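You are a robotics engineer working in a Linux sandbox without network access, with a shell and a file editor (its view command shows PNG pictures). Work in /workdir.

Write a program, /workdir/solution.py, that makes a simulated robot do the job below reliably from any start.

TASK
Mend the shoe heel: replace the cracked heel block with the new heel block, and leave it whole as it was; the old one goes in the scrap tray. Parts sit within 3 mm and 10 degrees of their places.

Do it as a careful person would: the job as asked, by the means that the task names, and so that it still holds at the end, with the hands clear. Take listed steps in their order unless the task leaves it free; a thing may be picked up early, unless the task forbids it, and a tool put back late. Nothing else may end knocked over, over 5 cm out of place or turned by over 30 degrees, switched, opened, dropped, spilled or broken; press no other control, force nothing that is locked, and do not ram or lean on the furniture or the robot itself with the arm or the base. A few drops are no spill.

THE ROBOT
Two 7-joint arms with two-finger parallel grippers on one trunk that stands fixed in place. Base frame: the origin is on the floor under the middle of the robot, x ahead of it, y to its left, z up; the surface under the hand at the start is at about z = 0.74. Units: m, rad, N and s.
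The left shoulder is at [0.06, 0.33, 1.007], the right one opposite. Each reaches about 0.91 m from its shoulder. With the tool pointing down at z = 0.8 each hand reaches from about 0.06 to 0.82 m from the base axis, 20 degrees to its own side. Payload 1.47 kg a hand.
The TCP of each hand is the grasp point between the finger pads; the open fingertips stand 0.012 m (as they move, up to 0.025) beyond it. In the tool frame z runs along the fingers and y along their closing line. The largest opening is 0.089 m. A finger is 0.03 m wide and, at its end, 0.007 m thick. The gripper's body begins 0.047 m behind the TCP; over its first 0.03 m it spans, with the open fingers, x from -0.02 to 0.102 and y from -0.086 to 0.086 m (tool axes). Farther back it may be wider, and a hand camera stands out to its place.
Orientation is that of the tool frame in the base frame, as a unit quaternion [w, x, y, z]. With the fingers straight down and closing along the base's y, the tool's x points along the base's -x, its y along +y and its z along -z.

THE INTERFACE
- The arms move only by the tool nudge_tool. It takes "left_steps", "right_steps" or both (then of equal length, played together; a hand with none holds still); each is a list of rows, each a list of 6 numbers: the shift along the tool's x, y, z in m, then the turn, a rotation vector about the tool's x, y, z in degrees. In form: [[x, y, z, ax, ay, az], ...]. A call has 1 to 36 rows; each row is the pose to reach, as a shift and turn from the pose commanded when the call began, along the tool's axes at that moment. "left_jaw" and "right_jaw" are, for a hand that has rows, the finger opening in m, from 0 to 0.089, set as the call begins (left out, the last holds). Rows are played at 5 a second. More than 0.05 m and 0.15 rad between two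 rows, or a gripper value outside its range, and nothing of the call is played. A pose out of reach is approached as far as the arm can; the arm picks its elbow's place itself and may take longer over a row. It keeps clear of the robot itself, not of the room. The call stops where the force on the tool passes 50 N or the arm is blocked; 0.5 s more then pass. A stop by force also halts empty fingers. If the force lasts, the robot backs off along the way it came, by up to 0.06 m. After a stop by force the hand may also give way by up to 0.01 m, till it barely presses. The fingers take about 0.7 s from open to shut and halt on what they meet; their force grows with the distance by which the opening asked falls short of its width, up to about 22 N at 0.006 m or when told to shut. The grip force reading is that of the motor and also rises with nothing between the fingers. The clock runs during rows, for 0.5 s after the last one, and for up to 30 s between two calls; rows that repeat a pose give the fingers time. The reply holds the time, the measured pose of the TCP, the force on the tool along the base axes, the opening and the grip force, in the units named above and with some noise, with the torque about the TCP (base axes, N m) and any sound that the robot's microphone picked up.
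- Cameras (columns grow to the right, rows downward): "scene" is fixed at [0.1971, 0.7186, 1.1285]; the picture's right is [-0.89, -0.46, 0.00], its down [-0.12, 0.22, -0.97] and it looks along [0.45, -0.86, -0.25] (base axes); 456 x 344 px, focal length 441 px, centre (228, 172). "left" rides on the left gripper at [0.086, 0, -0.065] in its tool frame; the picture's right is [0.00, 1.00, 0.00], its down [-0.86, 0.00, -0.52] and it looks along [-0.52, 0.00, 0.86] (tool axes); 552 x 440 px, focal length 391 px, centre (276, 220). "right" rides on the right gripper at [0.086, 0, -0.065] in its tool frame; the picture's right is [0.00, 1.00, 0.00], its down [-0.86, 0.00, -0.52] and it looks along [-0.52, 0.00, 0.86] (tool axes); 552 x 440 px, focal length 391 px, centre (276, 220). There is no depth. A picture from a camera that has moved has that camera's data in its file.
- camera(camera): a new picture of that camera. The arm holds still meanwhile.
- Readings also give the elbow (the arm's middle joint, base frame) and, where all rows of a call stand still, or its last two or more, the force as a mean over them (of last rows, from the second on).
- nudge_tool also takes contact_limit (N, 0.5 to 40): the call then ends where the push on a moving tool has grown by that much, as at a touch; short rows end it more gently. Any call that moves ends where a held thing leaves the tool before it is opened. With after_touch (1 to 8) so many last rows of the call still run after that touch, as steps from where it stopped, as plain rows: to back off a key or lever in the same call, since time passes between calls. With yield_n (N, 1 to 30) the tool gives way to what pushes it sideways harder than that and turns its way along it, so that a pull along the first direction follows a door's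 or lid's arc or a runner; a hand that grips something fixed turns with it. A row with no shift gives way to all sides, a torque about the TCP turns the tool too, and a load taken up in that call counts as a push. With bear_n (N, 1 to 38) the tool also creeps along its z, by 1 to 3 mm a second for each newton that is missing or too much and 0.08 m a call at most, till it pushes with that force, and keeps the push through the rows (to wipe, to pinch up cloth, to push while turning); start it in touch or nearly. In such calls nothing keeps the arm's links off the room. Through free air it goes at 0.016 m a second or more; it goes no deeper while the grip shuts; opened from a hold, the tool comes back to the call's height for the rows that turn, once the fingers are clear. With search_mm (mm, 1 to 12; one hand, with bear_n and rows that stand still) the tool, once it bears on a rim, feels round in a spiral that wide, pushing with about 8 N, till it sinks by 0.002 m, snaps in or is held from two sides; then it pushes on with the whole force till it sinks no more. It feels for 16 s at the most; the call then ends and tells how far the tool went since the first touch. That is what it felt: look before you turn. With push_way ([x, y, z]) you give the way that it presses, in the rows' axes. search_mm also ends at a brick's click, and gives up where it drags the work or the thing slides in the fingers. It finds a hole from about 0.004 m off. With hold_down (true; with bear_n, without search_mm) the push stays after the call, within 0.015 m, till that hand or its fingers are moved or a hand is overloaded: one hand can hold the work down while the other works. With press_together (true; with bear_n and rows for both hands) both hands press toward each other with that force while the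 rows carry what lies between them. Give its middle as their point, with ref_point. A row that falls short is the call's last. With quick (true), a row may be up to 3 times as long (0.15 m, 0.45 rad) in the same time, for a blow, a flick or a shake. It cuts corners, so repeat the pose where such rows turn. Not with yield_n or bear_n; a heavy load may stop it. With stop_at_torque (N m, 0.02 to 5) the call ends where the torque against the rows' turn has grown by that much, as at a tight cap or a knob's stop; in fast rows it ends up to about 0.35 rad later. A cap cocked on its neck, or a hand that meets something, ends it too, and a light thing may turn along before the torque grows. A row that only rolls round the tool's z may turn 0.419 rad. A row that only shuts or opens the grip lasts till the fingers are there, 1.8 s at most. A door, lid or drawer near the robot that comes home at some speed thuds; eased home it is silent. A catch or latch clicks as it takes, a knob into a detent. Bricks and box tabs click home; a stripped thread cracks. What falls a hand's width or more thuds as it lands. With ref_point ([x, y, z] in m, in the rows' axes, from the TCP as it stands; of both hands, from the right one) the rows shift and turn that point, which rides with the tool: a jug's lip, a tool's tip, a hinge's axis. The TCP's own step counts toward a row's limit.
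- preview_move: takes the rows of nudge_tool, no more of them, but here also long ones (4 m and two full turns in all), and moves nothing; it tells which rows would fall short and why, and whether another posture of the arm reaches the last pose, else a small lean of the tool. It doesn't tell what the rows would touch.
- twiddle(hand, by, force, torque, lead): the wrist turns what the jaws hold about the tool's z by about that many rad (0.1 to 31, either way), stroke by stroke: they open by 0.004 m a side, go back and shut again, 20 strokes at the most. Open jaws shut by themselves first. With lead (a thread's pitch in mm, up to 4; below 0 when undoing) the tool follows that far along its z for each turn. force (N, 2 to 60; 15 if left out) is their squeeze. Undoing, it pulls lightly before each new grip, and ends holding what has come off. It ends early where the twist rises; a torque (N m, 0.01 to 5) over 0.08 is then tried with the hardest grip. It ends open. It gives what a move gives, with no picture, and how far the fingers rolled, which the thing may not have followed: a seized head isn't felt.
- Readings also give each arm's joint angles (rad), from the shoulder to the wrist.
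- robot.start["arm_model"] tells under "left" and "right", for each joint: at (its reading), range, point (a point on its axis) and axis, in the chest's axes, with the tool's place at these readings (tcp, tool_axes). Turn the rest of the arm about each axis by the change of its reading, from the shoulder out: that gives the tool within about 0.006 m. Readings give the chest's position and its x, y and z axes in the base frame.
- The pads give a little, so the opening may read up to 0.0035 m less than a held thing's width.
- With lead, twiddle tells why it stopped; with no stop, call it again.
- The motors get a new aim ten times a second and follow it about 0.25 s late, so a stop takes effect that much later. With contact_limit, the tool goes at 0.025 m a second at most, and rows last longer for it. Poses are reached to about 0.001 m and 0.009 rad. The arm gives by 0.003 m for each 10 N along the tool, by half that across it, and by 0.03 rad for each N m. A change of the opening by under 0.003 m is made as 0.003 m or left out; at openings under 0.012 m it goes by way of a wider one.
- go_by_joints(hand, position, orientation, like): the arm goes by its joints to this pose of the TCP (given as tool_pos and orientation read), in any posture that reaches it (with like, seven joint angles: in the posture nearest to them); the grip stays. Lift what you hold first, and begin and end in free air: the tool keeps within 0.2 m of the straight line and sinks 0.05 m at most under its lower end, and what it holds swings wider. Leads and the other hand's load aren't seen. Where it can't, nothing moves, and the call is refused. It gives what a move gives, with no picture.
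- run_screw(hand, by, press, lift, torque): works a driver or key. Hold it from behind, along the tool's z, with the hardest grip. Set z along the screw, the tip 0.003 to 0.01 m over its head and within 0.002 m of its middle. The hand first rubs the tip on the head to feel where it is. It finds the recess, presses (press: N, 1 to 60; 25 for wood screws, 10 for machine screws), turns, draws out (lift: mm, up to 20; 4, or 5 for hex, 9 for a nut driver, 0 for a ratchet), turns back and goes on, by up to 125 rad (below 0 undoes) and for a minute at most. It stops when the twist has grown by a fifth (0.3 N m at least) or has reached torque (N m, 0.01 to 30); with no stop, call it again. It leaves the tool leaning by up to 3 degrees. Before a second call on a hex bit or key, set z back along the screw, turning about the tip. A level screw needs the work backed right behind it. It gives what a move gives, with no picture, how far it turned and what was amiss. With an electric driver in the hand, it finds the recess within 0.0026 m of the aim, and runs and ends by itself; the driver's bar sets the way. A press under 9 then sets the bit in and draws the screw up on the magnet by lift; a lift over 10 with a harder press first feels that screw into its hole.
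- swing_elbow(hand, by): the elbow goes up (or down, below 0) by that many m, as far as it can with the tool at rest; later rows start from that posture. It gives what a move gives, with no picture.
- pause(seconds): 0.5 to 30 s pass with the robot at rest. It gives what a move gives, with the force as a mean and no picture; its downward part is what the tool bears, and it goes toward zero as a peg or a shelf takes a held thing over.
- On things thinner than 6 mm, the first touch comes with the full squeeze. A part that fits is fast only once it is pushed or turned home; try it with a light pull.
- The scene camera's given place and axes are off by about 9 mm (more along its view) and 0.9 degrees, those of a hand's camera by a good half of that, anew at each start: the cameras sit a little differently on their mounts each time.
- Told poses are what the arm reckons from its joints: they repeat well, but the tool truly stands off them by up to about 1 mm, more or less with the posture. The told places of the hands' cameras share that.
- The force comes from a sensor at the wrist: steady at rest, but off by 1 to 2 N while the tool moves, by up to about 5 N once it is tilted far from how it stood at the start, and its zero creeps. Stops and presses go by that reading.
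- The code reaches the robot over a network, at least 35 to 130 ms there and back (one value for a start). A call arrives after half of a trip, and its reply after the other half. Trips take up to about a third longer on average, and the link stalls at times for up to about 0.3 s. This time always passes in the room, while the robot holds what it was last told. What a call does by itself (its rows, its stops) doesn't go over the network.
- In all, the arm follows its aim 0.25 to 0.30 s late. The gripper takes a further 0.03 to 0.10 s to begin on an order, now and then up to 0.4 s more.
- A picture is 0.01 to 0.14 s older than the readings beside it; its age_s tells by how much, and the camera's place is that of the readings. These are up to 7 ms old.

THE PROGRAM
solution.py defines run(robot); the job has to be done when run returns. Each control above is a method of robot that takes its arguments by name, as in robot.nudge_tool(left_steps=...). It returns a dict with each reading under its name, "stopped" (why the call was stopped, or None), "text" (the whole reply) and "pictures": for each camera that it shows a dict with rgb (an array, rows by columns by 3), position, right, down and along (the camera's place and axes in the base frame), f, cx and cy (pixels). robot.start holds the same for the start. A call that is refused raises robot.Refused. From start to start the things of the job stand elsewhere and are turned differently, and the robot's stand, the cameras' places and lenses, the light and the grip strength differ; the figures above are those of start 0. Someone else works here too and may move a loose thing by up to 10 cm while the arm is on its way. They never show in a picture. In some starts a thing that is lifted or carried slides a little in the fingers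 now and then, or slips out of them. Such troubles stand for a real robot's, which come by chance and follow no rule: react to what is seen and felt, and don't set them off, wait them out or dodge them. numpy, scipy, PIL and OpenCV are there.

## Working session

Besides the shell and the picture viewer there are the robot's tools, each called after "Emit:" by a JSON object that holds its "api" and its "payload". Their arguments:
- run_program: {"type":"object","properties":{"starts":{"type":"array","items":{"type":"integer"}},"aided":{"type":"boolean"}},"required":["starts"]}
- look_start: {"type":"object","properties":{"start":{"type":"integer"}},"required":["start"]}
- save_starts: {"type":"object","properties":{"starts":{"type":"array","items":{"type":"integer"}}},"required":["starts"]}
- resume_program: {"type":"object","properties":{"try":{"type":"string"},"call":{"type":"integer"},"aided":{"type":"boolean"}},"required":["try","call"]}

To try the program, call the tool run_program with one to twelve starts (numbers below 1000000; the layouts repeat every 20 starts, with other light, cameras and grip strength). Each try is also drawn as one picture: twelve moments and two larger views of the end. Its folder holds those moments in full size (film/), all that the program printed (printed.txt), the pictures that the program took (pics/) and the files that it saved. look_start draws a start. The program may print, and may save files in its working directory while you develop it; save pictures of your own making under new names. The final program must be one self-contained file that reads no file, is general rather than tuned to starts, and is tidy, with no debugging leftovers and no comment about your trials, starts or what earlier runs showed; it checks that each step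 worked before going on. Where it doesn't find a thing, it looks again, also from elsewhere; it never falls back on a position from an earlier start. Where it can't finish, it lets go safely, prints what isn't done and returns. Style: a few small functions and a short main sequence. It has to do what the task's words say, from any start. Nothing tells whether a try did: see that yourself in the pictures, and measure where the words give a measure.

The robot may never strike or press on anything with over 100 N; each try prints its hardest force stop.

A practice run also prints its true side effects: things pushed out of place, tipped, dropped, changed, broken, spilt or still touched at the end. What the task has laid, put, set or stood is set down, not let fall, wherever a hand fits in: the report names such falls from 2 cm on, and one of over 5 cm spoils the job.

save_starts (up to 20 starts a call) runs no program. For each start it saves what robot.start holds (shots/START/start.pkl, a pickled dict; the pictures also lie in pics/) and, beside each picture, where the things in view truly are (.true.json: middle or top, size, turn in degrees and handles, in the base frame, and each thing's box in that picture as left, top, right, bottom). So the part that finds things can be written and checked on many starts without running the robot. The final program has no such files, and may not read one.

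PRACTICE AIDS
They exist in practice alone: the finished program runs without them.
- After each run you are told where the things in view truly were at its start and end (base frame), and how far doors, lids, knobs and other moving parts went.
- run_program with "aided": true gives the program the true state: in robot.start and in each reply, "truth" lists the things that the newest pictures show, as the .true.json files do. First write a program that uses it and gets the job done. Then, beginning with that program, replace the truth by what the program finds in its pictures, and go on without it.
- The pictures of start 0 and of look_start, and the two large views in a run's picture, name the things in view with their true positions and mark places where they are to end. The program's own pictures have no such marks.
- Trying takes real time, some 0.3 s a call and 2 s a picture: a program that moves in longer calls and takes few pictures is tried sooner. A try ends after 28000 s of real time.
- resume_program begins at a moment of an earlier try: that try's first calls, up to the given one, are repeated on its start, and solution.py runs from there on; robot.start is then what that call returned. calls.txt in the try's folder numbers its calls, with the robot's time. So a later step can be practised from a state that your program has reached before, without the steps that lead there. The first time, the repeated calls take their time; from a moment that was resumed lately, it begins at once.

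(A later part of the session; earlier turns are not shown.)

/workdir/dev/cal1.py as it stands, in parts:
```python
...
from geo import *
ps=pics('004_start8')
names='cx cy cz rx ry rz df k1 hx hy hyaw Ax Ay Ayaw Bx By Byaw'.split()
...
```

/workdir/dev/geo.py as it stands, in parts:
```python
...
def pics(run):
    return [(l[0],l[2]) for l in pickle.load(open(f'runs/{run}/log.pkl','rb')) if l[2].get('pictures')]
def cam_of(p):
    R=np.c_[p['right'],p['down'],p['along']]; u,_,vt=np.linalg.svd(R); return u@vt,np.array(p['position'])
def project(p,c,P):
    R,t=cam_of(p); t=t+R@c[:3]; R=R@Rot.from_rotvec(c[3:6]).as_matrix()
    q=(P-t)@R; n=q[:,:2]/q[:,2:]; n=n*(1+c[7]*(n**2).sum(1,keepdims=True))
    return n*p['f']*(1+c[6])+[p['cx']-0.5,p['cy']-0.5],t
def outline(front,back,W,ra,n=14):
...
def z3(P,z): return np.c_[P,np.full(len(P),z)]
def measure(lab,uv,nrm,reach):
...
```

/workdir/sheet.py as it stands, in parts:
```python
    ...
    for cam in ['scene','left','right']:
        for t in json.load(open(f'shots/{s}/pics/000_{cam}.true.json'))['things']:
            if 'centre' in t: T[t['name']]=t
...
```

Emit:
{"api": "run_program", "payload": {"starts": [0,1,2,4,5,7,11,13], "aided": true}}

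```text
start 0: the program ran to its end; ended at 50 s after 32 calls; force stops 0; side effects: none; picture: runs/005_start0/film.png
truly, at the start (base frame, m): upturned shoe middle [0.538, -0.205, 0.823], turned -88.0 degrees; heel lift middle [0.536, -0.121, 0.847], turned -88.0 degrees; new heel block middle [0.594, -0.429, 0.752], turned -160.0 degrees; heel band middle [0.536, -0.121, 0.88], turned -88.0 degrees; rubber heel tip middle [0.536, -0.121, 0.891], turned -88.0 degrees; cracked heel block middle [0.536, -0.121, 0.863], turned -88.0 degrees; scrap tray top [0.49, 0.1, 0.756], turned -85.0 degrees; scrap tray middle [0.49, 0.1, 0.764], turned -85.0 degrees
truly, at the end (base frame, m): upturned shoe middle [0.538, -0.205, 0.823], turned -88.0 degrees; heel lift middle [0.536, -0.121, 0.847], turned -88.0 degrees; new heel block middle [0.594, -0.429, 0.752], turned -160.0 degrees; heel band middle [0.536, -0.121, 0.88], turned -88.0 degrees; rubber heel tip middle [0.536, -0.121, 0.891], turned -88.0 degrees; cracked heel block middle [0.536, -0.121, 0.863], turned -88.0 degrees; scrap tray top [0.49, 0.1, 0.756], turned -85.0 degrees; heel work board middle [0.529, -0.097, 0.746], turned -85.0 degrees
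  err [-0.2 -0.5 -0.4] [0.   0.   0.11]
   pic tip_on
go left t 13.1 p [ 0.5392 -0.12    0.9676] F [0.1 0.1 0. ] T [0.   0.02 0.01] w 0.0648 0.2 stop None []
     err [ 0.1 -0.1 -0.4] [-0.02  0.11 -0.19]
   pic tip_on
go left t 16.6 p [ 0.5366 -0.1384  1.0016] F [0.3 0.1 0.2] T [-0.01  0.05  0.  ] w 0.0449 0.2 stop None []
     err [-0.  -0.  -0.6] [-0.24 -0.09 -0.06]
   pic tip_on
go left t 20.0 p [ 0.5331 -0.1202  0.968 ] F [ 0.2 -0.1  0. ] T [0.01 0.02 0.02] w 0.0199 0.0 stop None []
     err [ 0.2 -0.2  0. ] [-0.1   0.13 -0.19]
   pic tip_on
go left t 22.6 p [ 0.5149 -0.1258  0.9645] F [-0.5 -0.2 -0.1] T [ 0.07 -0.06  0.03] w 0.0888 0.1 stop None []
     err [ 0.2 -0.3 -0.2] [-0.19  0.07 -0.09]
   pic tip_on
go left t 25.2 p [ 0.5262 -0.1365  0.9633] F [ 0.3 -0.2  0.1] T [0.07 0.04 0.03] w 0.0888 0.0 stop None ['left hand out of reach, approached as far as the arm can: row 8 (row 8: the arm is stretched; short by 0.003 m and 0.087 rad)']
     err [-10.8  11.9   0.7] [-13.61 -17.08  45.11]
   pic tip_on
go left t 28.4 p [ 0.4916 -0.1037  0.9495] F [-0.5  0.  -0.2] T [ 0.01 -0.07  0.05] w 0.0888 0.1 stop None []
     err [-43.6  -4.5 -15.2] [-13.47 -17.11  45.02]
   pic tip_on
go left t 30.6 p [ 0.5017 -0.1106  0.9394] F [-0.1  0.   0.1] T [ 0.01 -0.01  0.02] w 0.0648 0.0 stop None []
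     err [-33.8  -3.2 -11.4] [-13.34 -17.22  44.99]
   pic tip_on
go left t 34.0 p [0.1902 0.052  0.9665] F [-0.3 -0.2 -0.1] T [ 0.06 -0.05  0.04] w 0.0648 0.1 stop None []
     err [-259.8 -148.  -133.5] [-13.42 -17.14  44.99]
go left t 36.4 p [-0.002   0.0973  0.91  ] F [-0.3 -0.1 -0.1] T [ 0.04 -0.04  0.04] w 0.0648 0.0 stop None ["left hand out of reach, approached as far as the arm can: row 9 (row 9: the arm would meet the robot's body; short by 0.028 m and 0.157 rad)"]
     err [-332.  -302.7 -210. ] [-14.63 -16.18  53.42]
go right t 39.9 p [ 0.5243 -0.4296  0.9434] F [ 0.   0.1 -0.2] T [-0.02  0.    0.01] w 0.0888 0.0 stop None []
     err [-0.6 -0.6 -0.4] [0.   0.   0.23]
   pic new
go right t 42.5 p [ 0.5882 -0.4258  0.8411] F [ 0.  -0.1 -0.2] T [0.02 0.   0.  ] w 0.0888 0.1 stop None []
     err [ 0.3 -0.3  0. ] [ 0.06  0.22 -0.16]
   pic new
go right t 45.8 p [ 0.5939 -0.4225  0.841 ] F [ 0.1 -0.1 -0.1] T [0.02 0.01 0.  ] w 0.0648 0.1 stop None []
     err [-0.1 -0.6 -0.1] [ 0.    0.16 -0.16]
   pic new
go right t 49.8 p [ 0.6007 -0.4291  0.8413] F [ 0.2 -0.1 -0.1] T [0.02 0.02 0.  ] w 0.0888 0.0 stop None []
     err [-0.4 -0.1  0.2] [0.11 0.11 0.  ]
   pic new

start 1: the program ran to its end; ended at 47 s after 32 calls; force stops 0; side effects: none; picture: runs/005_start1/film.png
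truly, at the start (base frame, m): upturned shoe middle [0.51, -0.021, 0.823], turned -105.0 degrees; heel lift middle [0.532, 0.06, 0.847], turned -105.0 degrees; new heel block middle [0.362, -0.234, 0.761], turned 91.0 degrees; heel band middle [0.532, 0.06, 0.88], turned -105.0 degrees; rubber heel tip middle [0.532, 0.06, 0.891], turned -105.0 degrees; cracked heel block middle [0.532, 0.06, 0.863], turned -105.0 degrees; scrap tray top [0.466, 0.264, 0.756], turned -89.0 degrees; scrap tray middle [0.466, 0.264, 0.764], turned -89.0 degrees; heel work board middle [0.489, 0.064, 0.746], turned -89.0 degrees; heel leaflet middle [0.778, 0.254, 0.873], turned -87.0 degrees
truly, at the end (base frame, m): upturned shoe middle [0.51, -0.021, 0.823], turned -105.0 degrees; heel lift middle [0.532, 0.06, 0.847], turned -105.0 degrees; new heel block middle [0.362, -0.234, 0.761], turned 91.0 degrees; heel band middle [0.532, 0.06, 0.88], turned -105.0 degrees; rubber heel tip middle [0.532, 0.06, 0.891], turned -105.0 degrees; cracked heel block middle [0.532, 0.06, 0.863], turned -105.0 degrees; scrap tray top [0.466, 0.264, 0.756], turned -89.0 degrees; heel work board middle [0.489, 0.064, 0.746], turned -89.0 degrees; scrap tray middle [0.466, 0.264, 0.764], turned -89.0 degrees
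 0.0889 0.2 stop None []
     err [0.6 0.2 0.3] [-0.11  0.    0.11]
   pic survey
go left t 7.6 p [0.3608 0.0499 1.1596] F [ 0.1  0.2 -0.2] T [-0.03  0.02  0.01] w 0.0889 0.0 stop None []
     err [ 0.8 -0.1 -0.4] [0.11 0.11 0.11]
   pic survey
go left t 10.3 p [0.489  0.0602 1.0456] F [0.  0.1 0.3] T [-0.02  0.01  0.  ] w 0.0889 0.1 stop None []
     err [0.2 0.2 0.6] [0.   0.   0.11]
   pic tip_on
go left t 12.4 p [0.5354 0.0613 0.9684] F [0.  0.3 0. ] T [-0.05 -0.01  0.  ] w 0.0649 0.0 stop None []
     err [0.3 0.2 0.4] [-0.15  0.21 -0.08]
   pic tip_on
go left t 15.3 p [0.5276 0.0426 1.0026] F [0.1 0.2 0.1] T [-0.03  0.01  0.  ] w 0.0449 0.2 stop None []
     err [ 0.1 -0.6  0.4] [ 0.11  0.23 -0.11]
   pic tip_on
go left t 18.6 p [0.5297 0.061  0.968 ] F [-0.1  0.2  0.2] T [-0.04 -0.01  0.  ] w 0.02 0.1 stop None []
     err [ 0.4 -0.9  0. ] [-0.07  0.14 -0.17]
   pic tip_on
go left t 21.1 p [0.5103 0.0615 0.9651] F [ 0.3 -0.1 -0.1] T [0.03 0.04 0.  ] w 0.0889 0.0 stop None []
     err [ 0.  -0.4  0.4] [0.08 0.05 0.04]
   pic tip_on
go left t 25.4 p [0.5255 0.0332 0.9629] F [ 0.2 -0.1  0. ] T [0.02 0.02 0.01] w 0.0889 0.0 stop None []
     err [ 0.6 -0.3  0.3] [-0.01  0.22  0.15]
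   pic tip_on
go left t 27.9 p [0.5378 0.0807 0.9653] F [0.  0.2 0. ] T [-0.02  0.    0.  ] w 0.0889 0.0 stop None []
     err [ 0.2 -0.4  0.6] [-0.08 -0.01 -0.08]
   pic tip_on
go left t 29.8 p [0.5355 0.0733 0.9508] F [0.1 0.2 0.1] T [-0.03  0.02  0.  ] w 0.0649 0.1 stop None []
     err [-0.   0.1 -0. ] [0.02 0.16 0.05]
   pic tip_on
go left t 32.3 p [0.4499 0.1999 1.1005] F [-0.1 -0.1 -0.1] T [0.03 0.   0.  ] w 0.0649 0.1 stop None []
     err [-0.1 -0.1  0.5] [0.   0.   0.05]
go left t 34.7 p [0.3301 0.4001 1.12  ] F [ 0.  -0.2  0. ] T [0.04 0.   0.  ] w 0.0649 0.0 stop None []
     err [0.1 0.1 0. ] [ 0.    0.   -0.08]
go right t 37.7 p [ 0.2924 -0.2346  0.9526] F [-0.2 -0.1 -0.1] T [ 0.01 -0.03  0.  ] w 0.0889 0.1 stop None []
     err [-0.5 -0.6 -0.2] [-0.   -0.23  0.  ]
   pic new
go right t 40.2 p [ 0.3557 -0.2307  0.8505] F [0.  0.1 0. ] T [-0.03  0.01  0.01] w 0.0889 0.1 stop None []
     err [-0.2 -0.2  0.4] [ 0.25  0.05 -0.02]
   pic new
go right t 43.3 p [ 0.3623 -0.2274  0.8505] F [-0.1  0.1  0. ] T [-0.03 -0.02  0.  ] w 0.0649 0.0 stop None []
     err [ 0.3 -0.5  0.4] [ 0.08 -0.08 -0.08]
   pic new
go right t 47.2 p [ 0.3691 -0.2347  0.8503] F [0.1 0.3 0.1] T [-0.06  0.01  0.  ] w 0.0889 0.1 stop None []
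     err [ 0.  -0.7  0.2] [0.23 0.   0.  ]
   pic new

start 2: the program ran to its end; ended at 48 s after 32 calls; force stops 0; side effects: none; picture: runs/005_start2/film.png
truly, at the start (base frame, m): upturned shoe middle [0.623, -0.011, 0.823], turned -75.0 degrees; heel lift middle [0.602, 0.071, 0.847], turned -75.0 degrees; new heel block middle [0.53, -0.311, 0.764], turned -77.0 degrees; heel band middle [0.602, 0.07, 0.88], turned -75.0 degrees; rubber heel tip middle [0.602, 0.07, 0.891], turned -75.0 degrees; cracked heel block middle [0.602, 0.071, 0.863], turned -75.0 degrees; scrap tray top [0.576, 0.177, 0.756], turned -88.0 degrees; scrap tray middle [0.576, 0.177, 0.764], turned -88.0 degrees; heel work board middle [0.603, -0.022, 0.746], turned -88.0 degrees
truly, at the end (base frame, m): upturned shoe middle [0.623, -0.011, 0.823], turned -75.0 degrees; heel lift middle [0.602, 0.071, 0.847], turned -75.0 degrees; new heel block middle [0.53, -0.311, 0.764], turned -77.0 degrees; heel band middle [0.602, 0.07, 0.88], turned -75.0 degrees; rubber heel tip middle [0.602, 0.07, 0.891], turned -75.0 degrees; cracked heel block middle [0.602, 0.071, 0.863], turned -75.0 degrees; scrap tray top [0.576, 0.177, 0.756], turned -88.0 degrees; heel work board middle [0.603, -0.022, 0.746], turned -88.0 degrees
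.0889 0.0 stop None []
     err [ 0.  -0.8  0.7] [ 0.    0.   -0.11]
   pic survey
go left t 10.7 p [0.5586 0.07   1.0452] F [-0.1 -0.1  0.2] T [ 0.02 -0.02 -0.01] w 0.0889 0.1 stop None []
     err [-0.1  0.   0.2] [ 0.    0.   -0.11]
   pic tip_on
go left t 12.7 p [0.6052 0.0719 0.968 ] F [ 0.1 -0.1  0.1] T [ 0.02  0.   -0.01] w 0.065 0.0 stop None []
     err [0.1 0.8 0. ] [0.11 0.02 0.04]
   pic tip_on
go left t 16.3 p [0.6067 0.0529 1.0024] F [-0.1 -0.2  0.2] T [ 0.04 -0.02 -0.01] w 0.0448 0.0 stop None []
     err [ 0.2 -0.3  0.2] [ 0.25 -0.05 -0.05]
   pic tip_on
go left t 19.6 p [0.5988 0.0706 0.9687] F [-0.1 -0.2 -0.1] T [ 0.02 -0.02  0.  ] w 0.0201 0.1 stop None []
     err [0.1 0.3 0.7] [ 0.12  0.11 -0.04]
   pic tip_on
go left t 22.0 p [0.5821 0.0611 0.9652] F [-0.1  0.  -0.1] T [ 0.01 -0.03 -0.01] w 0.0889 0.1 stop None []
     err [-0.1  0.3  0.5] [-0.18  0.13  0.03]
   pic tip_on
go left t 25.4 p [0.6069 0.0456 0.9624] F [-0.1 -0.1  0. ] T [ 0.02 -0.02  0.  ] w 0.0889 0.1 stop None ['left hand out of reach, approached as far as the arm can: row 14 (row 14: the arm is stretched; short by 0.003 m and 0.105 rad)']
     err [-2.2  2.1 -0.2] [-0.97 -2.28  5.22]
   pic tip_on
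go left t 28.0 p [0.5896 0.0906 0.9628] F [0.  0.  0.1] T [ 0.   -0.01 -0.01] w 0.0889 0.2 stop None []
     err [-6.8 -0.5 -1.9] [-1.   -2.01  5.13]
   pic tip_on
go left t 29.8 p [0.5933 0.0835 0.9491] F [0.2 0.  0. ] T [0.01 0.02 0.  ] w 0.065 0.0 stop None []
     err [-5.2  0.3 -1.7] [-0.87 -2.08  5.11]
   pic tip_on
go left t 32.5 p [0.4289 0.1888 1.0897] F [ 0.1 -0.1 -0.2] T [ 0.02  0.02 -0.01] w 0.065 0.0 stop None []
     err [-21.1 -11.2 -10.3] [-1.03 -2.1   5.11]
go left t 35.4 p [0.292  0.3777 1.1024] F [ 0.  -0.3 -0.2] T [ 0.04 -0.01  0.  ] w 0.065 0.0 stop None []
     err [-38.  -22.3 -17.6] [-0.98 -2.38  5.18]
go right t 38.4 p [ 0.4606 -0.3109  0.9561] F [-0.2  0.2  0.4] T [-0.02 -0.02  0.  ] w 0.0889 0.0 stop None []
     err [-0.3  0.1  0.3] [0. 0. 0.]
   pic new
go right t 40.8 p [ 0.5237 -0.3075  0.8529] F [-0.2  0.   0.3] T [ 0.01 -0.03 -0.01] w 0.0889 0.0 stop None []
     err [-0.2 -0.  -0.2] [ 0.14  0.08 -0.13]
   pic new
go right t 43.9 p [ 0.5298 -0.3037  0.8527] F [-0.3  0.   0.2] T [ 0.01 -0.04  0.  ] w 0.065 0.0 stop None []
     err [-0.2  0.2 -0.4] [ 0.08 -0.24  0.16]
   pic new
go right t 47.7 p [ 0.5368 -0.311   0.853 ] F [-0.2  0.   0.3] T [ 0.01 -0.04  0.  ] w 0.0889 0.0 stop None []
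     err [-0.3  0.  -0.1] [ 0.   -0.23  0.11]
   pic new

start 4: the program ran to its end; ended at 52 s after 32 calls; force stops 0; side effects: none; picture: runs/005_start4/film.png
truly, at the start (base frame, m): upturned shoe middle [0.685, 0.125, 0.823], turned -56.0 degrees; heel lift middle [0.638, 0.195, 0.847], turned -56.0 degrees; new heel block middle [0.681, -0.232, 0.752], turned 95.0 degrees; heel band middle [0.638, 0.195, 0.88], turned -56.0 degrees; rubber heel tip middle [0.638, 0.195, 0.891], turned -56.0 degrees; cracked heel block middle [0.638, 0.195, 0.863], turned -56.0 degrees; scrap tray top [0.673, 0.357, 0.756], turned -92.0 degrees
truly, at the end (base frame, m): upturned shoe middle [0.685, 0.125, 0.823], turned -56.0 degrees; heel lift middle [0.638, 0.195, 0.847], turned -56.0 degrees; new heel block middle [0.681, -0.232, 0.752], turned 95.0 degrees; heel band middle [0.638, 0.195, 0.88], turned -56.0 degrees; rubber heel tip middle [0.638, 0.195, 0.891], turned -56.0 degrees; cracked heel block middle [0.638, 0.195, 0.863], turned -56.0 degrees; scrap tray top [0.673, 0.357, 0.756], turned -92.0 degrees; heel work board middle [0.686, 0.156, 0.746], turned -92.0 degrees
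] F [0.2 0.  0.1] T [0.   0.03 0.  ] w 0.0888 0.0 stop None []
     err [ 0.2  0.  -0.3] [0.11 0.11 0.  ]
   pic survey
go left t 11.1 p [0.5948 0.1955 1.045 ] F [0.2 0.1 0.1] T [-0.02  0.03  0.  ] w 0.0888 0.0 stop None []
     err [0.  0.5 0. ] [0. 0. 0.]
   pic tip_on
go left t 13.3 p [0.641  0.1966 0.9679] F [0.  0.1 0.1] T [-0.01 -0.01  0.  ] w 0.0648 0.1 stop None []
     err [-0.1  0.5 -0.1] [-0.13  0.09  0.28]
   pic tip_on
go left t 17.4 p [0.6473 0.1811 1.0018] F [ 0.2 -0.2 -0.2] T [0.03 0.03 0.  ] w 0.0449 0.1 stop None []
     err [-0.4  0.5 -0.4] [-0.11 -0.2   0.05]
   pic tip_on
go left t 20.8 p [0.6349 0.1945 0.9676] F [ 0.4 -0.2  0.2] T [0.04 0.06 0.  ] w 0.0199 0.1 stop None []
     err [ 0.1  0.3 -0.4] [ 0.01 -0.11 -0.22]
   pic tip_on
go left t 23.4 p [0.6222 0.18   0.9646] F [ 0.2  0.  -0.1] T [0.   0.03 0.  ] w 0.0888 0.1 stop None []
     err [-0.1  0.1 -0.1] [-0.09 -0.27 -0.32]
   pic tip_on
go left t 26.9 p [0.6502 0.174  0.9619] F [ 0.  -0.3 -0.2] T [0.05 0.01 0.  ] w 0.0888 0.1 stop None ['left hand out of reach, approached as far as the arm can: row 14 (row 14: the arm is stretched; short by 0.003 m and 0.122 rad)']
     err [-3.1  1.7 -0.7] [-0.39 -2.85  5.92]
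   pic tip_on
go left t 29.7 p [0.6183 0.2119 0.9624] F [0.  0.1 0.2] T [0.01 0.02 0.  ] w 0.0888 0.0 stop None []
     err [-7.5 -1.2 -2.3] [-0.36 -2.9   6.15]
   pic tip_on
go left t 31.7 p [0.6244 0.2052 0.9486] F [ 0.  -0.2  0.2] T [0.03 0.   0.  ] w 0.0648 0.1 stop None []
     err [-6.  -1.1 -2.2] [-0.43 -2.76  5.79]
   pic tip_on
go left t 34.4 p [0.4378 0.1807 1.0888] F [0.1 0.1 0. ] T [0.   0.02 0.  ] w 0.0648 0.1 stop None []
     err [-12.2 -19.3 -11.2] [-0.43 -2.76  5.79]
go left t 37.8 p [0.2968 0.3674 1.1008] F [ 0.  -0.2  0.1] T [0.03 0.   0.  ] w 0.0648 0.0 stop None []
     err [-33.2 -32.6 -19.2] [-0.52 -3.    5.9 ]
go right t 41.9 p [ 0.6115 -0.2325  0.9435] F [0.1 0.1 0.2] T [-0.02  0.01  0.  ] w 0.0888 0.0 stop None []
     err [-0.4 -0.5 -0.3] [0. 0. 0.]
   pic new
go right t 44.5 p [ 0.6748 -0.2286  0.8413] F [-0.1 -0.1  0.4] T [ 0.02 -0.02  0.  ] w 0.0888 0.1 stop None []
     err [-0.1 -0.1  0.2] [0.17 0.19 0.09]
   pic new
go right t 47.6 p [ 0.6806 -0.2253  0.8408] F [ 0.1 -0.2  0.1] T [0.04 0.01 0.  ] w 0.0648 0.1 stop None []
     err [-0.4 -0.4 -0.3] [ 0.16 -0.    0.  ]
   pic new
go right t 51.6 p [ 0.6876 -0.2322  0.8409] F [ 0.  -0.2  0.5] T [ 0.03 -0.01  0.  ] w 0.0888 0.0 stop None []
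     err [-0.5 -0.2 -0.2] [0.   0.11 0.11]
   pic new

start 5: the program ran to its end; ended at 48 s after 32 calls; force stops 0; side effects: none; picture: runs/005_start5/film.png
truly, at the start (base frame, m): upturned shoe middle [0.498, 0.045, 0.823], turned -115.0 degrees; heel lift middle [0.533, 0.122, 0.847], turned -115.0 degrees; new heel block middle [0.411, -0.258, 0.761], turned -83.0 degrees; heel band middle [0.533, 0.121, 0.88], turned -115.0 degrees; rubber heel tip middle [0.533, 0.121, 0.891], turned -115.0 degrees; cracked heel block middle [0.533, 0.122, 0.863], turned -115.0 degrees; scrap tray top [0.457, 0.264, 0.756], turned -89.0 degrees; scrap tray middle [0.457, 0.264, 0.764], turned -89.0 degrees; heel work board middle [0.482, 0.065, 0.746], turned -89.0 degrees
truly, at the end (base frame, m): upturned shoe middle [0.498, 0.045, 0.823], turned -115.0 degrees; heel lift middle [0.533, 0.122, 0.847], turned -115.0 degrees; new heel block middle [0.411, -0.258, 0.761], turned -83.0 degrees; heel band middle [0.533, 0.121, 0.88], turned -115.0 degrees; rubber heel tip middle [0.533, 0.121, 0.891], turned -115.0 degrees; cracked heel block middle [0.533, 0.122, 0.863], turned -115.0 degrees; scrap tray top [0.457, 0.264, 0.756], turned -89.0 degrees; heel work board middle [0.482, 0.065, 0.746], turned -89.0 degrees; scrap tray middle [0.457, 0.264, 0.764], turned -89.0 degrees
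0.1  0.6 -0.4] [-0.11  0.    0.11]
   pic survey
go left t 7.6 p [0.3599 0.0499 1.16  ] F [ 0.1  0.1 -0.3] T [0.   0.01 0.01] w 0.0888 0.0 stop None []
     err [-0.1 -0.1  0. ] [-0.11  0.    0.11]
   pic survey
go left t 10.5 p [0.4898 0.1211 1.0449] F [-0.2  0.   0.2] T [-0.01 -0.04  0.02] w 0.0888 0.1 stop None []
     err [ 0.   0.1 -0.1] [-0.11 -0.11  0.11]
   pic tip_on
go left t 12.7 p [0.536  0.1218 0.9677] F [ 0.  -0.1  0. ] T [0.02 0.   0.02] w 0.0648 0.0 stop None []
     err [-0.1 -0.3 -0.3] [-0.02  0.11  0.04]
   pic tip_on
go left t 15.4 p [0.5254 0.1054 1.0023] F [0.2 0.3 0. ] T [-0.04  0.02  0.03] w 0.0448 0.0 stop None []
     err [-0.2  0.2  0.1] [-0.06  0.1  -0.  ]
   pic tip_on
go left t 18.8 p [0.531  0.123  0.9678] F [-0.2 -0.3  0.1] T [ 0.05 -0.03  0.03] w 0.02 0.2 stop None []
     err [ 0.3 -0.3 -0.2] [-0.11  0.04 -0.18]
   pic tip_on
go left t 21.4 p [0.5119 0.1268 0.9651] F [-0.1 -0.4  0.1] T [ 0.07 -0.03  0.02] w 0.0888 0.0 stop None []
     err [-0.   0.2  0.4] [-0.09  0.17  0.03]
   pic tip_on
go left t 25.7 p [0.5211 0.0964 0.9628] F [ 0.2 -0.1  0.5] T [-0.05  0.05  0.04] w 0.0888 0.1 stop None []
     err [-0.3  0.3  0.2] [ 0.   -0.04 -0.1 ]
   pic tip_on
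go left t 28.3 p [0.5421 0.141  0.9648] F [ 0.1  0.1 -0.4] T [-0.01  0.    0.02] w 0.0888 0.1 stop None []
     err [-0.1  0.2  0.1] [ 0.14 -0.21 -0.1 ]
   pic tip_on
go left t 30.3 p [0.5389 0.1337 0.9509] F [ 0.1 -0.1  0.1] T [0.   0.01 0.02] w 0.0648 0.1 stop None []
     err [0.1 0.4 0.1] [ 0.04  0.16 -0.  ]
   pic tip_on
go left t 32.6 p [0.45   0.2008 1.0997] F [-0.1 -0.1 -0.1] T [ 0.01 -0.01  0.02] w 0.0648 0.1 stop None []
     err [ 0.   0.8 -0.3] [-0.1  -0.06  0.09]
go left t 35.1 p [0.3296 0.3997 1.1196] F [ 0.   0.  -0.1] T [-0.01  0.    0.02] w 0.0648 0.0 stop None []
     err [-0.4 -0.3 -0.4] [ 0.04 -0.23  0.04]
go right t 38.1 p [ 0.3422 -0.258   0.9532] F [-0.1 -0.1 -0.4] T [ 0.01 -0.03  0.  ] w 0.0888 0.2 stop None []
     err [0.3 0.  0.4] [0.   0.11 0.  ]
   pic new
go right t 40.7 p [ 0.4051 -0.2553  0.8501] F [-0.4 -0.1 -0.3] T [ 0.01 -0.07  0.02] w 0.0888 0.1 stop None []
     err [ 0.2 -0.8  0. ] [ 0.    0.   -0.13]
   pic new
go right t 43.9 p [ 0.4111 -0.2508  0.8502] F [-0.3 -0.3 -0.3] T [ 0.05 -0.05  0.  ] w 0.0648 0.0 stop None []
     err [0.1 0.1 0.1] [-0.08  0.08  0.16]
   pic new
go right t 47.8 p [ 0.4179 -0.2577  0.8505] F [-0.4  0.1 -0.5] T [-0.03 -0.07  0.  ] w 0.0888 0.0 stop None []
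     err [-0.2  0.3  0.4] [0.23 0.11 0.11]
   pic new

start 7: the program ran to its end; ended at 49 s after 32 calls; force stops 0; side effects: none; picture: runs/005_start7/film.png
truly, at the start (base frame, m): upturned shoe middle [0.449, -0.052, 0.823], turned -115.0 degrees; heel lift middle [0.485, 0.025, 0.847], turned -115.0 degrees; new heel block middle [0.488, -0.302, 0.764], turned 131.0 degrees; heel band middle [0.485, 0.025, 0.88], turned -115.0 degrees; rubber heel tip middle [0.485, 0.024, 0.891], turned -115.0 degrees; cracked heel block middle [0.485, 0.025, 0.863], turned -115.0 degrees; scrap tray top [0.438, 0.191, 0.756], turned -86.0 degrees; scrap tray middle [0.438, 0.191, 0.764], turned -86.0 degrees; heel work board middle [0.472, -0.007, 0.746], turned -86.0 degrees; heel leaflet middle [0.78, 0.116, 0.873], turned -92.0 degrees
truly, at the end (base frame, m): upturned shoe middle [0.449, -0.052, 0.823], turned -115.0 degrees; heel lift middle [0.485, 0.025, 0.847], turned -115.0 degrees; new heel block middle [0.488, -0.302, 0.764], turned 131.0 degrees; heel band middle [0.485, 0.025, 0.88], turned -115.0 degrees; rubber heel tip middle [0.485, 0.024, 0.891], turned -115.0 degrees; cracked heel block middle [0.485, 0.025, 0.863], turned -115.0 degrees; scrap tray top [0.438, 0.191, 0.756], turned -86.0 degrees; heel work board middle [0.472, -0.007, 0.746], turned -86.0 degrees; scrap tray middle [0.438, 0.191, 0.764], turned -86.0 degrees
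 []
     err [-0.1 -0.7 -0.2] [0. 0. 0.]
   pic survey
go left t 7.9 p [0.3598 0.0493 1.1595] F [-0.1 -0.2  0. ] T [ 0.02 -0.02  0.02] w 0.0887 0.1 stop None []
     err [-0.2 -0.7 -0.5] [ 0.11 -0.    0.  ]
   pic survey
go left t 10.6 p [0.4415 0.024  1.0449] F [ 0.  -0.3  0. ] T [0.05 0.01 0.  ] w 0.0887 0.1 stop None []
     err [-0.2 -0.  -0.1] [0. 0. 0.]
   pic tip_on
go left t 12.8 p [0.4879 0.025  0.9677] F [-0.1 -0.2 -0.1] T [ 0.03 -0.01  0.01] w 0.0647 0.2 stop None []
     err [-0.2 -0.1 -0.3] [-0.04  0.23 -0.08]
   pic tip_on
go left t 15.6 p [0.4777 0.0078 1.0015] F [-0.1  0.  -0.3] T [0. 0. 0.] w 0.0447 0.1 stop None []
     err [ 0.1 -0.4 -0.7] [0.25 0.03 0.09]
   pic tip_on
go left t 19.0 p [0.4828 0.0261 0.9679] F [-0.1 -0.2 -0.2] T [ 0.02 -0.02  0.01] w 0.02 0.0 stop None []
     err [ 0.1 -0.2 -0.1] [-0.06  0.15 -0.18]
   pic tip_on
go left t 21.7 p [0.4636 0.0293 0.9645] F [ 0.5 -0.3 -1. ] T [0.03 0.03 0.03] w 0.0887 0.0 stop None []
     err [-0.3 -0.3 -0.2] [-0.22 -0.04 -0.09]
   pic tip_on
go left t 26.1 p [ 4.734e-01 -7.000e-04  9.628e-01] F [ 1.3  0.1 -1.2] T [0.04 0.15 0.14] w 0.0887 0.0 stop None []
     err [-0.   0.2  0.2] [-0.05  0.16  0.19]
   pic tip_on
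go left t 28.7 p [0.4947 0.0436 0.9644] F [-0.6 -0.3  0.4] T [ 0.07 -0.11 -0.01] w 0.0887 0.0 stop None []
     err [ 0.5 -0.2 -0.3] [ 0.27  0.01 -0.14]
   pic tip_on
go left t 30.7 p [0.4908 0.0362 0.951 ] F [-0.1  0.  -0.1] T [ 0.01 -0.01  0.01] w 0.0647 0.1 stop None []
     err [ 0.  -0.1  0.2] [ 0.04  0.16 -0.  ]
   pic tip_on
go left t 33.3 p [0.4501 0.2    1.1004] F [ 0.3 -0.3 -0.1] T [0.05 0.04 0.01] w 0.0647 0.0 stop None []
     err [0.1 0.  0.4] [ 0.04  0.16 -0.  ]
go left t 35.8 p [0.3296 0.4    1.1203] F [ 0.2 -0.3 -0.3] T [0.06 0.03 0.  ] w 0.0647 0.0 stop None []
     err [-0.4  0.   0.3] [-0.21 -0.15 -0.19]
go right t 38.9 p [ 0.4185 -0.3019  0.9558] F [-0.3  0.2  0.1] T [-0.03 -0.03  0.  ] w 0.0887 0.0 stop None []
     err [-0.4  0.1  0. ] [0.   0.   0.11]
   pic new
go right t 41.6 p [ 0.4814 -0.2989  0.8535] F [-0.5 -0.1  0.1] T [ 0.01 -0.07  0.01] w 0.0887 0.1 stop None []
     err [-0.5 -0.4  0.4] [-0.06 -0.22 -0.02]
   pic new
go right t 44.8 p [ 0.4875 -0.2956  0.8534] F [-0.3  0.1 -0.2] T [-0.01 -0.04  0.01] w 0.0647 0.0 stop None []
     err [-0.5 -0.7  0.3] [-0.24 -0.08  0.  ]
   pic new
go right t 48.9 p [ 0.4948 -0.303   0.8534] F [-0.3  0.3 -0.5] T [-0.04 -0.04  0.  ] w 0.0887 0.0 stop None []
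     err [-0.3 -1.   0.3] [0.11 0.11 0.23]
   pic new

start 11: the program ran to its end; ended at 51 s after 32 calls; force stops 0; side effects: none; picture: runs/005_start11/film.png
truly, at the start (base frame, m): upturned shoe middle [0.646, 0.046, 0.823], turned -92.0 degrees; heel lift middle [0.649, 0.13, 0.847], turned -92.0 degrees; new heel block middle [0.622, -0.216, 0.76], turned 30.0 degrees; heel band middle [0.649, 0.13, 0.88], turned -92.0 degrees; rubber heel tip middle [0.649, 0.13, 0.891], turned -92.0 degrees; cracked heel block middle [0.649, 0.13, 0.863], turned -92.0 degrees; scrap tray top [0.515, -0.006, 0.755], turned -77.0 degrees; scrap tray middle [0.513, -0.006, 0.764], turned -77.0 degrees
truly, at the end (base frame, m): upturned shoe middle [0.646, 0.046, 0.823], turned -92.0 degrees; heel lift middle [0.649, 0.13, 0.847], turned -92.0 degrees; new heel block middle [0.624, -0.291, 0.752], turned 33.0 degrees; heel band middle [0.649, 0.13, 0.88], turned -92.0 degrees; rubber heel tip middle [0.649, 0.13, 0.891], turned -92.0 degrees; cracked heel block middle [0.649, 0.13, 0.863], turned -92.0 degrees; scrap tray top [0.515, -0.006, 0.755], turned -77.0 degrees; scrap tray middle [0.513, -0.006, 0.764], turned -77.0 degrees; heel work board middle [0.634, 0.108, 0.746], turned -88.0 degrees
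    err [-0.3 -0.8  0.2] [ 0.11 -0.11  0.11]
   pic survey
go left t 11.0 p [0.6057 0.1297 1.0449] F [-0.1 -0.2 -0.2] T [ 0.03 -0.02  0.  ] w 0.0887 0.0 stop None []
     err [-0.  -0.3 -0.1] [-0.   -0.11  0.11]
   pic tip_on
go left t 13.2 p [0.6522 0.1306 0.9678] F [ 0.   0.1 -0.2] T [-0.02  0.    0.  ] w 0.0649 0.1 stop None []
     err [ 0.1 -0.5 -0.2] [-0.25  0.07 -0.08]
   pic tip_on
go left t 16.6 p [0.648  0.1121 1.0019] F [ 0.2  0.1 -0.2] T [-0.01  0.02  0.  ] w 0.0449 0.1 stop None []
     err [-0.4 -0.5 -0.3] [-0.   -0.16  0.06]
   pic tip_on
go left t 20.1 p [0.6456 0.1306 0.9683] F [-0.1 -0.1  0. ] T [ 0.02 -0.02  0.  ] w 0.0201 0.2 stop None []
     err [-0.4 -0.6  0.3] [-0.11  0.02  0.21]
   pic tip_on
go left t 22.7 p [0.627  0.1263 0.9648] F [ 0.3  0.  -0.2] T [0.02 0.02 0.  ] w 0.0887 0.1 stop None []
     err [-0.4 -0.7  0.1] [ 0.14 -0.08 -0.23]
   pic tip_on
go left t 27.1 p [0.6477 0.1023 0.9626] F [ 0.3  0.  -0.2] T [0.01 0.03 0.01] w 0.0887 0.1 stop None []
     err [-0.3 -0.3 -0. ] [ 0.09  0.06 -0.14]
   pic tip_on
go left t 29.8 p [0.6498 0.1515 0.9649] F [0.1 0.2 0.2] T [-0.02  0.02  0.  ] w 0.0887 0.0 stop None []
     err [ 0.  -0.3  0.2] [-0.27  0.03 -0.29]
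   pic tip_on
go left t 31.8 p [0.6491 0.1433 0.9513] F [0.1 0.3 0.1] T [-0.04  0.02  0.  ] w 0.0649 0.0 stop None []
     err [-0.4 -0.3  0.5] [ 0.16 -0.   -0.11]
   pic tip_on
go left t 34.6 p [0.4501 0.2001 1.0995] F [ 0.3 -0.1 -0.2] T [0.01 0.05 0.  ] w 0.0649 0.0 stop None []
     err [ 0.1  0.1 -0.5] [ 0.    0.   -0.11]
go left t 37.1 p [0.3327 0.3955 1.1198] F [0.1 0.2 0. ] T [-0.01  0.02  0.  ] w 0.0649 0.0 stop None ['left hand out of reach, approached as far as the arm can: row 9 (row 9: joint 3, 7 at its end (1 is at the shoulder); short by 0.006 m and 0.017 rad)']
     err [ 2.7 -4.5 -0.2] [0.07 0.25 1.32]
go right t 41.0 p [ 0.5528 -0.2156  0.951 ] F [ 0.1  0.3 -0.3] T [-0.04  0.02  0.01] w 0.0887 0.0 stop None []
     err [-0.1  0.4 -0.8] [-0.   -0.11  0.11]
   pic new
go right t 43.7 p [ 0.6156 -0.2123  0.8491] F [ 0.2  0.2 -0.3] T [-0.03  0.04  0.01] w 0.0887 0.1 stop None []
     err [-0.3  0.2  0. ] [0.03 0.11 0.2 ]
   pic new
go right t 46.9 p [ 0.6217 -0.2087  0.8487] F [ 0.   0.5 -0.2] T [-0.07 -0.01  0.01] w 0.0649 0.0 stop None []
     err [-0.3  0.2 -0.4] [ 0.24 -0.08 -0.08]
   pic new
go right t 51.0 p [ 0.6288 -0.2156  0.8488] F [-0.1  0.1  0.2] T [-0.02  0.    0.01] w 0.0887 0.2 stop None []
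     err [-0.3  0.4 -0.3] [ 0.11 -0.11  0.  ]
   pic new

start 13: the program ran to its end; ended at 49 s after 32 calls; force stops 0; side effects: none; picture: runs/005_start13/film.png
truly, at the start (base frame, m): upturned shoe middle [0.546, -0.044, 0.823], turned -78.0 degrees; heel lift middle [0.529, 0.039, 0.847], turned -78.0 degrees; new heel block middle [0.447, -0.265, 0.76], turned 168.0 degrees; heel band middle [0.529, 0.039, 0.88], turned -78.0 degrees; rubber heel tip middle [0.529, 0.039, 0.891], turned -78.0 degrees; cracked heel block middle [0.529, 0.039, 0.863], turned -78.0 degrees; scrap tray top [0.506, 0.257, 0.756], turned -92.0 degrees; scrap tray middle [0.506, 0.257, 0.764], turned -92.0 degrees; heel work board middle [0.52, 0.057, 0.746], turned -92.0 degrees
truly, at the end (base frame, m): upturned shoe middle [0.546, -0.044, 0.823], turned -78.0 degrees; heel lift middle [0.529, 0.039, 0.847], turned -78.0 degrees; new heel block middle [0.447, -0.265, 0.76], turned 168.0 degrees; heel band middle [0.529, 0.039, 0.88], turned -78.0 degrees; rubber heel tip middle [0.529, 0.039, 0.891], turned -78.0 degrees; cracked heel block middle [0.529, 0.039, 0.863], turned -78.0 degrees; scrap tray top [0.506, 0.257, 0.756], turned -92.0 degrees; heel work board middle [0.52, 0.057, 0.746], turned -92.0 degrees; scrap tray middle [0.506, 0.257, 0.764], turned -92.0 degrees
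 stop None []
     err [-0.3  0.3  0.1] [0. 0. 0.]
   pic survey
go left t 7.5 p [0.3593 0.0499 1.1595] F [0.1 0.1 0.1] T [-0.02  0.01  0.  ] w 0.0887 0.1 stop None []
     err [-0.7 -0.1 -0.5] [ 0.11 -0.    0.  ]
   pic survey
go left t 10.2 p [0.4857 0.0387 1.0444] F [-0.2  0.   0. ] T [-0.01 -0.02 -0.01] w 0.0887 0.2 stop None []
     err [-0.  -0.3 -0.6] [0. 0. 0.]
   pic tip_on
go left t 12.3 p [0.5321 0.0404 0.968 ] F [-0.1  0.1  0.1] T [-0.02 -0.01  0.  ] w 0.0648 0.0 stop None []
     err [0.  0.3 0. ] [-0.11 -0.02 -0.19]
   pic tip_on
go left t 16.0 p [0.5329 0.0221 1.0018] F [0. 0. 0.] T [-0.01  0.01 -0.01] w 0.0448 0.1 stop None []
     err [ 0.3  0.1 -0.4] [-0.07 -0.09  0.02]
   pic tip_on
go left t 19.3 p [0.5259 0.0389 0.9679] F [-0.1  0.2  0.2] T [-0.03 -0.01 -0.01] w 0.0199 0.0 stop None []
     err [ 0.1 -0.6 -0.1] [-0.11  0.12  0.09]
   pic tip_on
go left t 21.8 p [0.5094 0.0306 0.9647] F [ 0.2 -0.1 -0.1] T [0.02 0.05 0.02] w 0.0887 0.0 stop None []
     err [ 0.6 -0.2  0. ] [ 0.05 -0.1  -0.13]
   pic tip_on
go left t 26.1 p [0.5347 0.0123 0.9625] F [-0.1  0.2  0.7] T [-0.09 -0.05  0.01] w 0.0887 0.2 stop None []
     err [-0.   0.1 -0.1] [ 0.06 -0.09  0.04]
   pic tip_on
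go left t 28.6 p [0.5244 0.0606 0.9647] F [-0.2  0.  -0.2] T [0.01 0.01 0.  ] w 0.0887 0.1 stop None []
     err [-0.1  0.3  0. ] [ 0.21  0.03 -0.13]
   pic tip_on
go left t 30.4 p [0.5262 0.0526 0.9508] F [-0.1  0.   0.1] T [-0.01 -0.01 -0.01] w 0.0648 0.0 stop None []
     err [ 0.   0.3 -0. ] [ 0.09 -0.07  0.02]
   pic tip_on
go left t 32.9 p [0.4499 0.2005 1.1002] F [ 0.1  0.2 -0.2] T [-0.04  0.01 -0.01] w 0.0648 0.0 stop None []
     err [-0.1  0.5  0.2] [ 0.09 -0.07  0.02]
go left t 35.9 p [0.3298 0.4001 1.1198] F [ 0.2  0.  -0.1] T [-0.03  0.02  0.  ] w 0.0648 0.1 stop None []
     err [-0.2  0.1 -0.2] [ 0.04 -0.23  0.04]
go right t 38.9 p [ 0.3777 -0.2651  0.952 ] F [ 0.3  0.1 -0.3] T [-0.02  0.05  0.  ] w 0.0887 0.0 stop None []
     err [-0.2 -0.1  0.2] [0. 0. 0.]
   pic new
go right t 41.5 p [ 0.4413 -0.2617  0.8494] F [-0.3 -0.1 -0.3] T [ 0.01 -0.04  0.  ] w 0.0887 0.0 stop None []
     err [ 0.4 -0.2  0.3] [0.09 0.33 0.09]
   pic new
go right t 44.6 p [ 0.4466 -0.258   0.8494] F [-0.1  0.2 -0.3] T [-0.03 -0.02  0.  ] w 0.0648 0.0 stop None []
     err [-0.4 -0.1  0.3] [-0.16  0.    0.08]
   pic new
go right t 48.5 p [ 0.4543 -0.2653  0.8488] F [0.1 0.1 0.2] T [-0.01  0.02 -0.01] w 0.0887 0.1 stop None []
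     err [ 0.2 -0.3 -0.3] [0.11 0.23 0.11]
   pic new
```

```bash
cd /workdir; cat > dev/cal2.py <<'E'
import sys,json; sys.path.insert(0,'dev')
from geo import *
def truth(s,name):
    for cam in ['scene','left','right']:
        for t in json.load(open(f'shots/{s}/pics/000_{cam}.true.json'))['things']:
            if t['name']==name and 'centre' in t: return t
out={}
for s,run in [(8,'004_start8')]+[(s,f'005_start{s}') for s in [0,1,2,4,5,7,11,13]]:
    ps=[p for t,p in pics(run) if t=='tip_on'][:(5 if s==0 else 6 if s==8 else 8)]
    t=truth(s,'rubber heel tip'); x=np.r_[np.zeros(7),t['centre'][:2],np.radians(t['yaw'])]; xi=x.copy()
    labs=[cv2.cvtColor(p['pictures']['left']['rgb'].astype(np.float32)/255,cv2.COLOR_RGB2Lab) for p in ps]
    p2,t2,n2=outline(.0214,-.0214,.0406,.0200)
    def model(x,campos):
        R=Rot.from_euler('z',x[9]).as_matrix(); o=np.r_[x[7:9],0]
        top=z3(p2,.896)@R.T+o; n=z3(n2,0)@R.T; d=campos-top; d/=np.linalg.norm(d,axis=1,keepdims=True); f=(d*n).sum(1)
        P=top.copy(); P[f>0,2]=.885
        return P,z3(t2,0)@R.T,np.abs(f)>.05
    for reach in [25,25,18,12,8,5,3,2,2]:
        M=[]
        for r,lab in zip(ps,labs):
            p=r['pictures']['left']; c=np.r_[x[:7],0]
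            P,T,V=model(x,cam_of(p)[1]); uv,_=project(p,c,P); tt=project(p,c,P+1e-4*T)[0]-uv; tt/=np.linalg.norm(tt,axis=1,keepdims=True); n=np.c_[-tt[:,1],tt[:,0]]
            off,g=measure(np.minimum(lab[...,:1],30).repeat(3,2) if reach>4 else lab,uv,n,reach); M.append((p,uv+off[:,None]*n,n,V*np.clip(g/8,0,1)))
        def res(x):
            r=[((project(p,np.r_[x[:7],0],model(x,cam_of(p)[1])[0])[0]-m)*n).sum(1)*w for p,m,n,w in M]
            return np.concatenate(r+[(x-xi)/np.r_[[.01]*3,[.01]*3,FD if reach<4 else 1e-5,.002,.002,.02]])
        FD=float(sys.argv[1])
        o=least_squares(res,x,loss='soft_l1',f_scale=0.3,x_scale=1e-3,max_nfev=15); x=o.x
    print(s,np.round(x[:7]*1000,1),np.round((x-xi)[7:]*1000,1),'%.2f'%np.median(np.abs(o.fun[o.fun!=0])))
    out[run]=x
pickle.dump(out,open('dev/cal2.pkl','wb'))
E
python3 dev/cal2.py 0.05;  python3 dev/cal2.py 0.00001
```

```text
8 [ 0.5 -2.2  4.3 -5.   1.5 -0.5  6.9] [-0.3  0.1 -8.5] 0.28
0 [ -3.2  -3.7  -6.1   3.1  -2.8   1.4 -13.4] [-1.6  0.2  4.2] 0.22
1 [ -3.3   0.4  -2.4 -10.8  10.9   0.2  -8.6] [-0.9  0.7  7.7] 0.31
2 [ -1.6  -1.2   2.6  10.3  -0.2  -2.3 -30.9] [-1.   1.1 -5.2] 0.28
4 [  6.8  -3.3   4.3 -13.5  -7.7  -0.7 -23.9] [-1.2  0.5  2. ] 0.28
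5 [-2.8  3.4 -0.9  2.1  2.4  1.8 -9.1] [1.5 1.5 2. ] 0.29
7 [ -0.   -0.9  10.5   3.4   8.7   3.  -13.1] [ 1.3  1.3 -7.4] 0.34
11 [ -0.1   1.3   5.8  -2.    1.7  11.4 -12.5] [0.5 0.6 2.7] 0.26
13 [ -1.    0.5   2.5 -10.9  -9.4   1.6 -12.8] [0.3 0.7 1.9] 0.31
8 [ 0.5 -2.2  5.4 -4.7  1.4 -0.5  0. ] [-0.3  0.1 -8.6] 0.29
0 [-3.3 -3.8 -8.6  2.5 -2.3  1.9 -0. ] [-1.6  0.2  4. ] 0.24
1 [ -3.4   0.4  -3.8 -11.   11.3   0.   -0. ] [-0.9  0.7  7.6] 0.31
2 [-1.6 -1.4 -2.4  8.5  0.1 -2.2 -0. ] [-1.   1.  -6.3] 0.36
4 [  6.9  -3.5   0.6 -14.8  -8.3  -1.1  -0. ] [-1.2  0.5  3. ] 0.29
5 [-2.8  3.4 -2.4  2.   2.4  1.6 -0. ] [1.5 1.5 2. ] 0.31
7 [-0.1 -1.   8.5  2.5  8.9  2.4 -0. ] [ 1.3  1.3 -7. ] 0.39
11 [-0.1  1.2  3.8 -2.4  1.6 12.2 -0. ] [0.5 0.6 2.3] 0.28
13 [ -1.    0.4   0.5 -11.1  -9.1   1.7  -0. ] [0.3 0.7 2. ] 0.35
```

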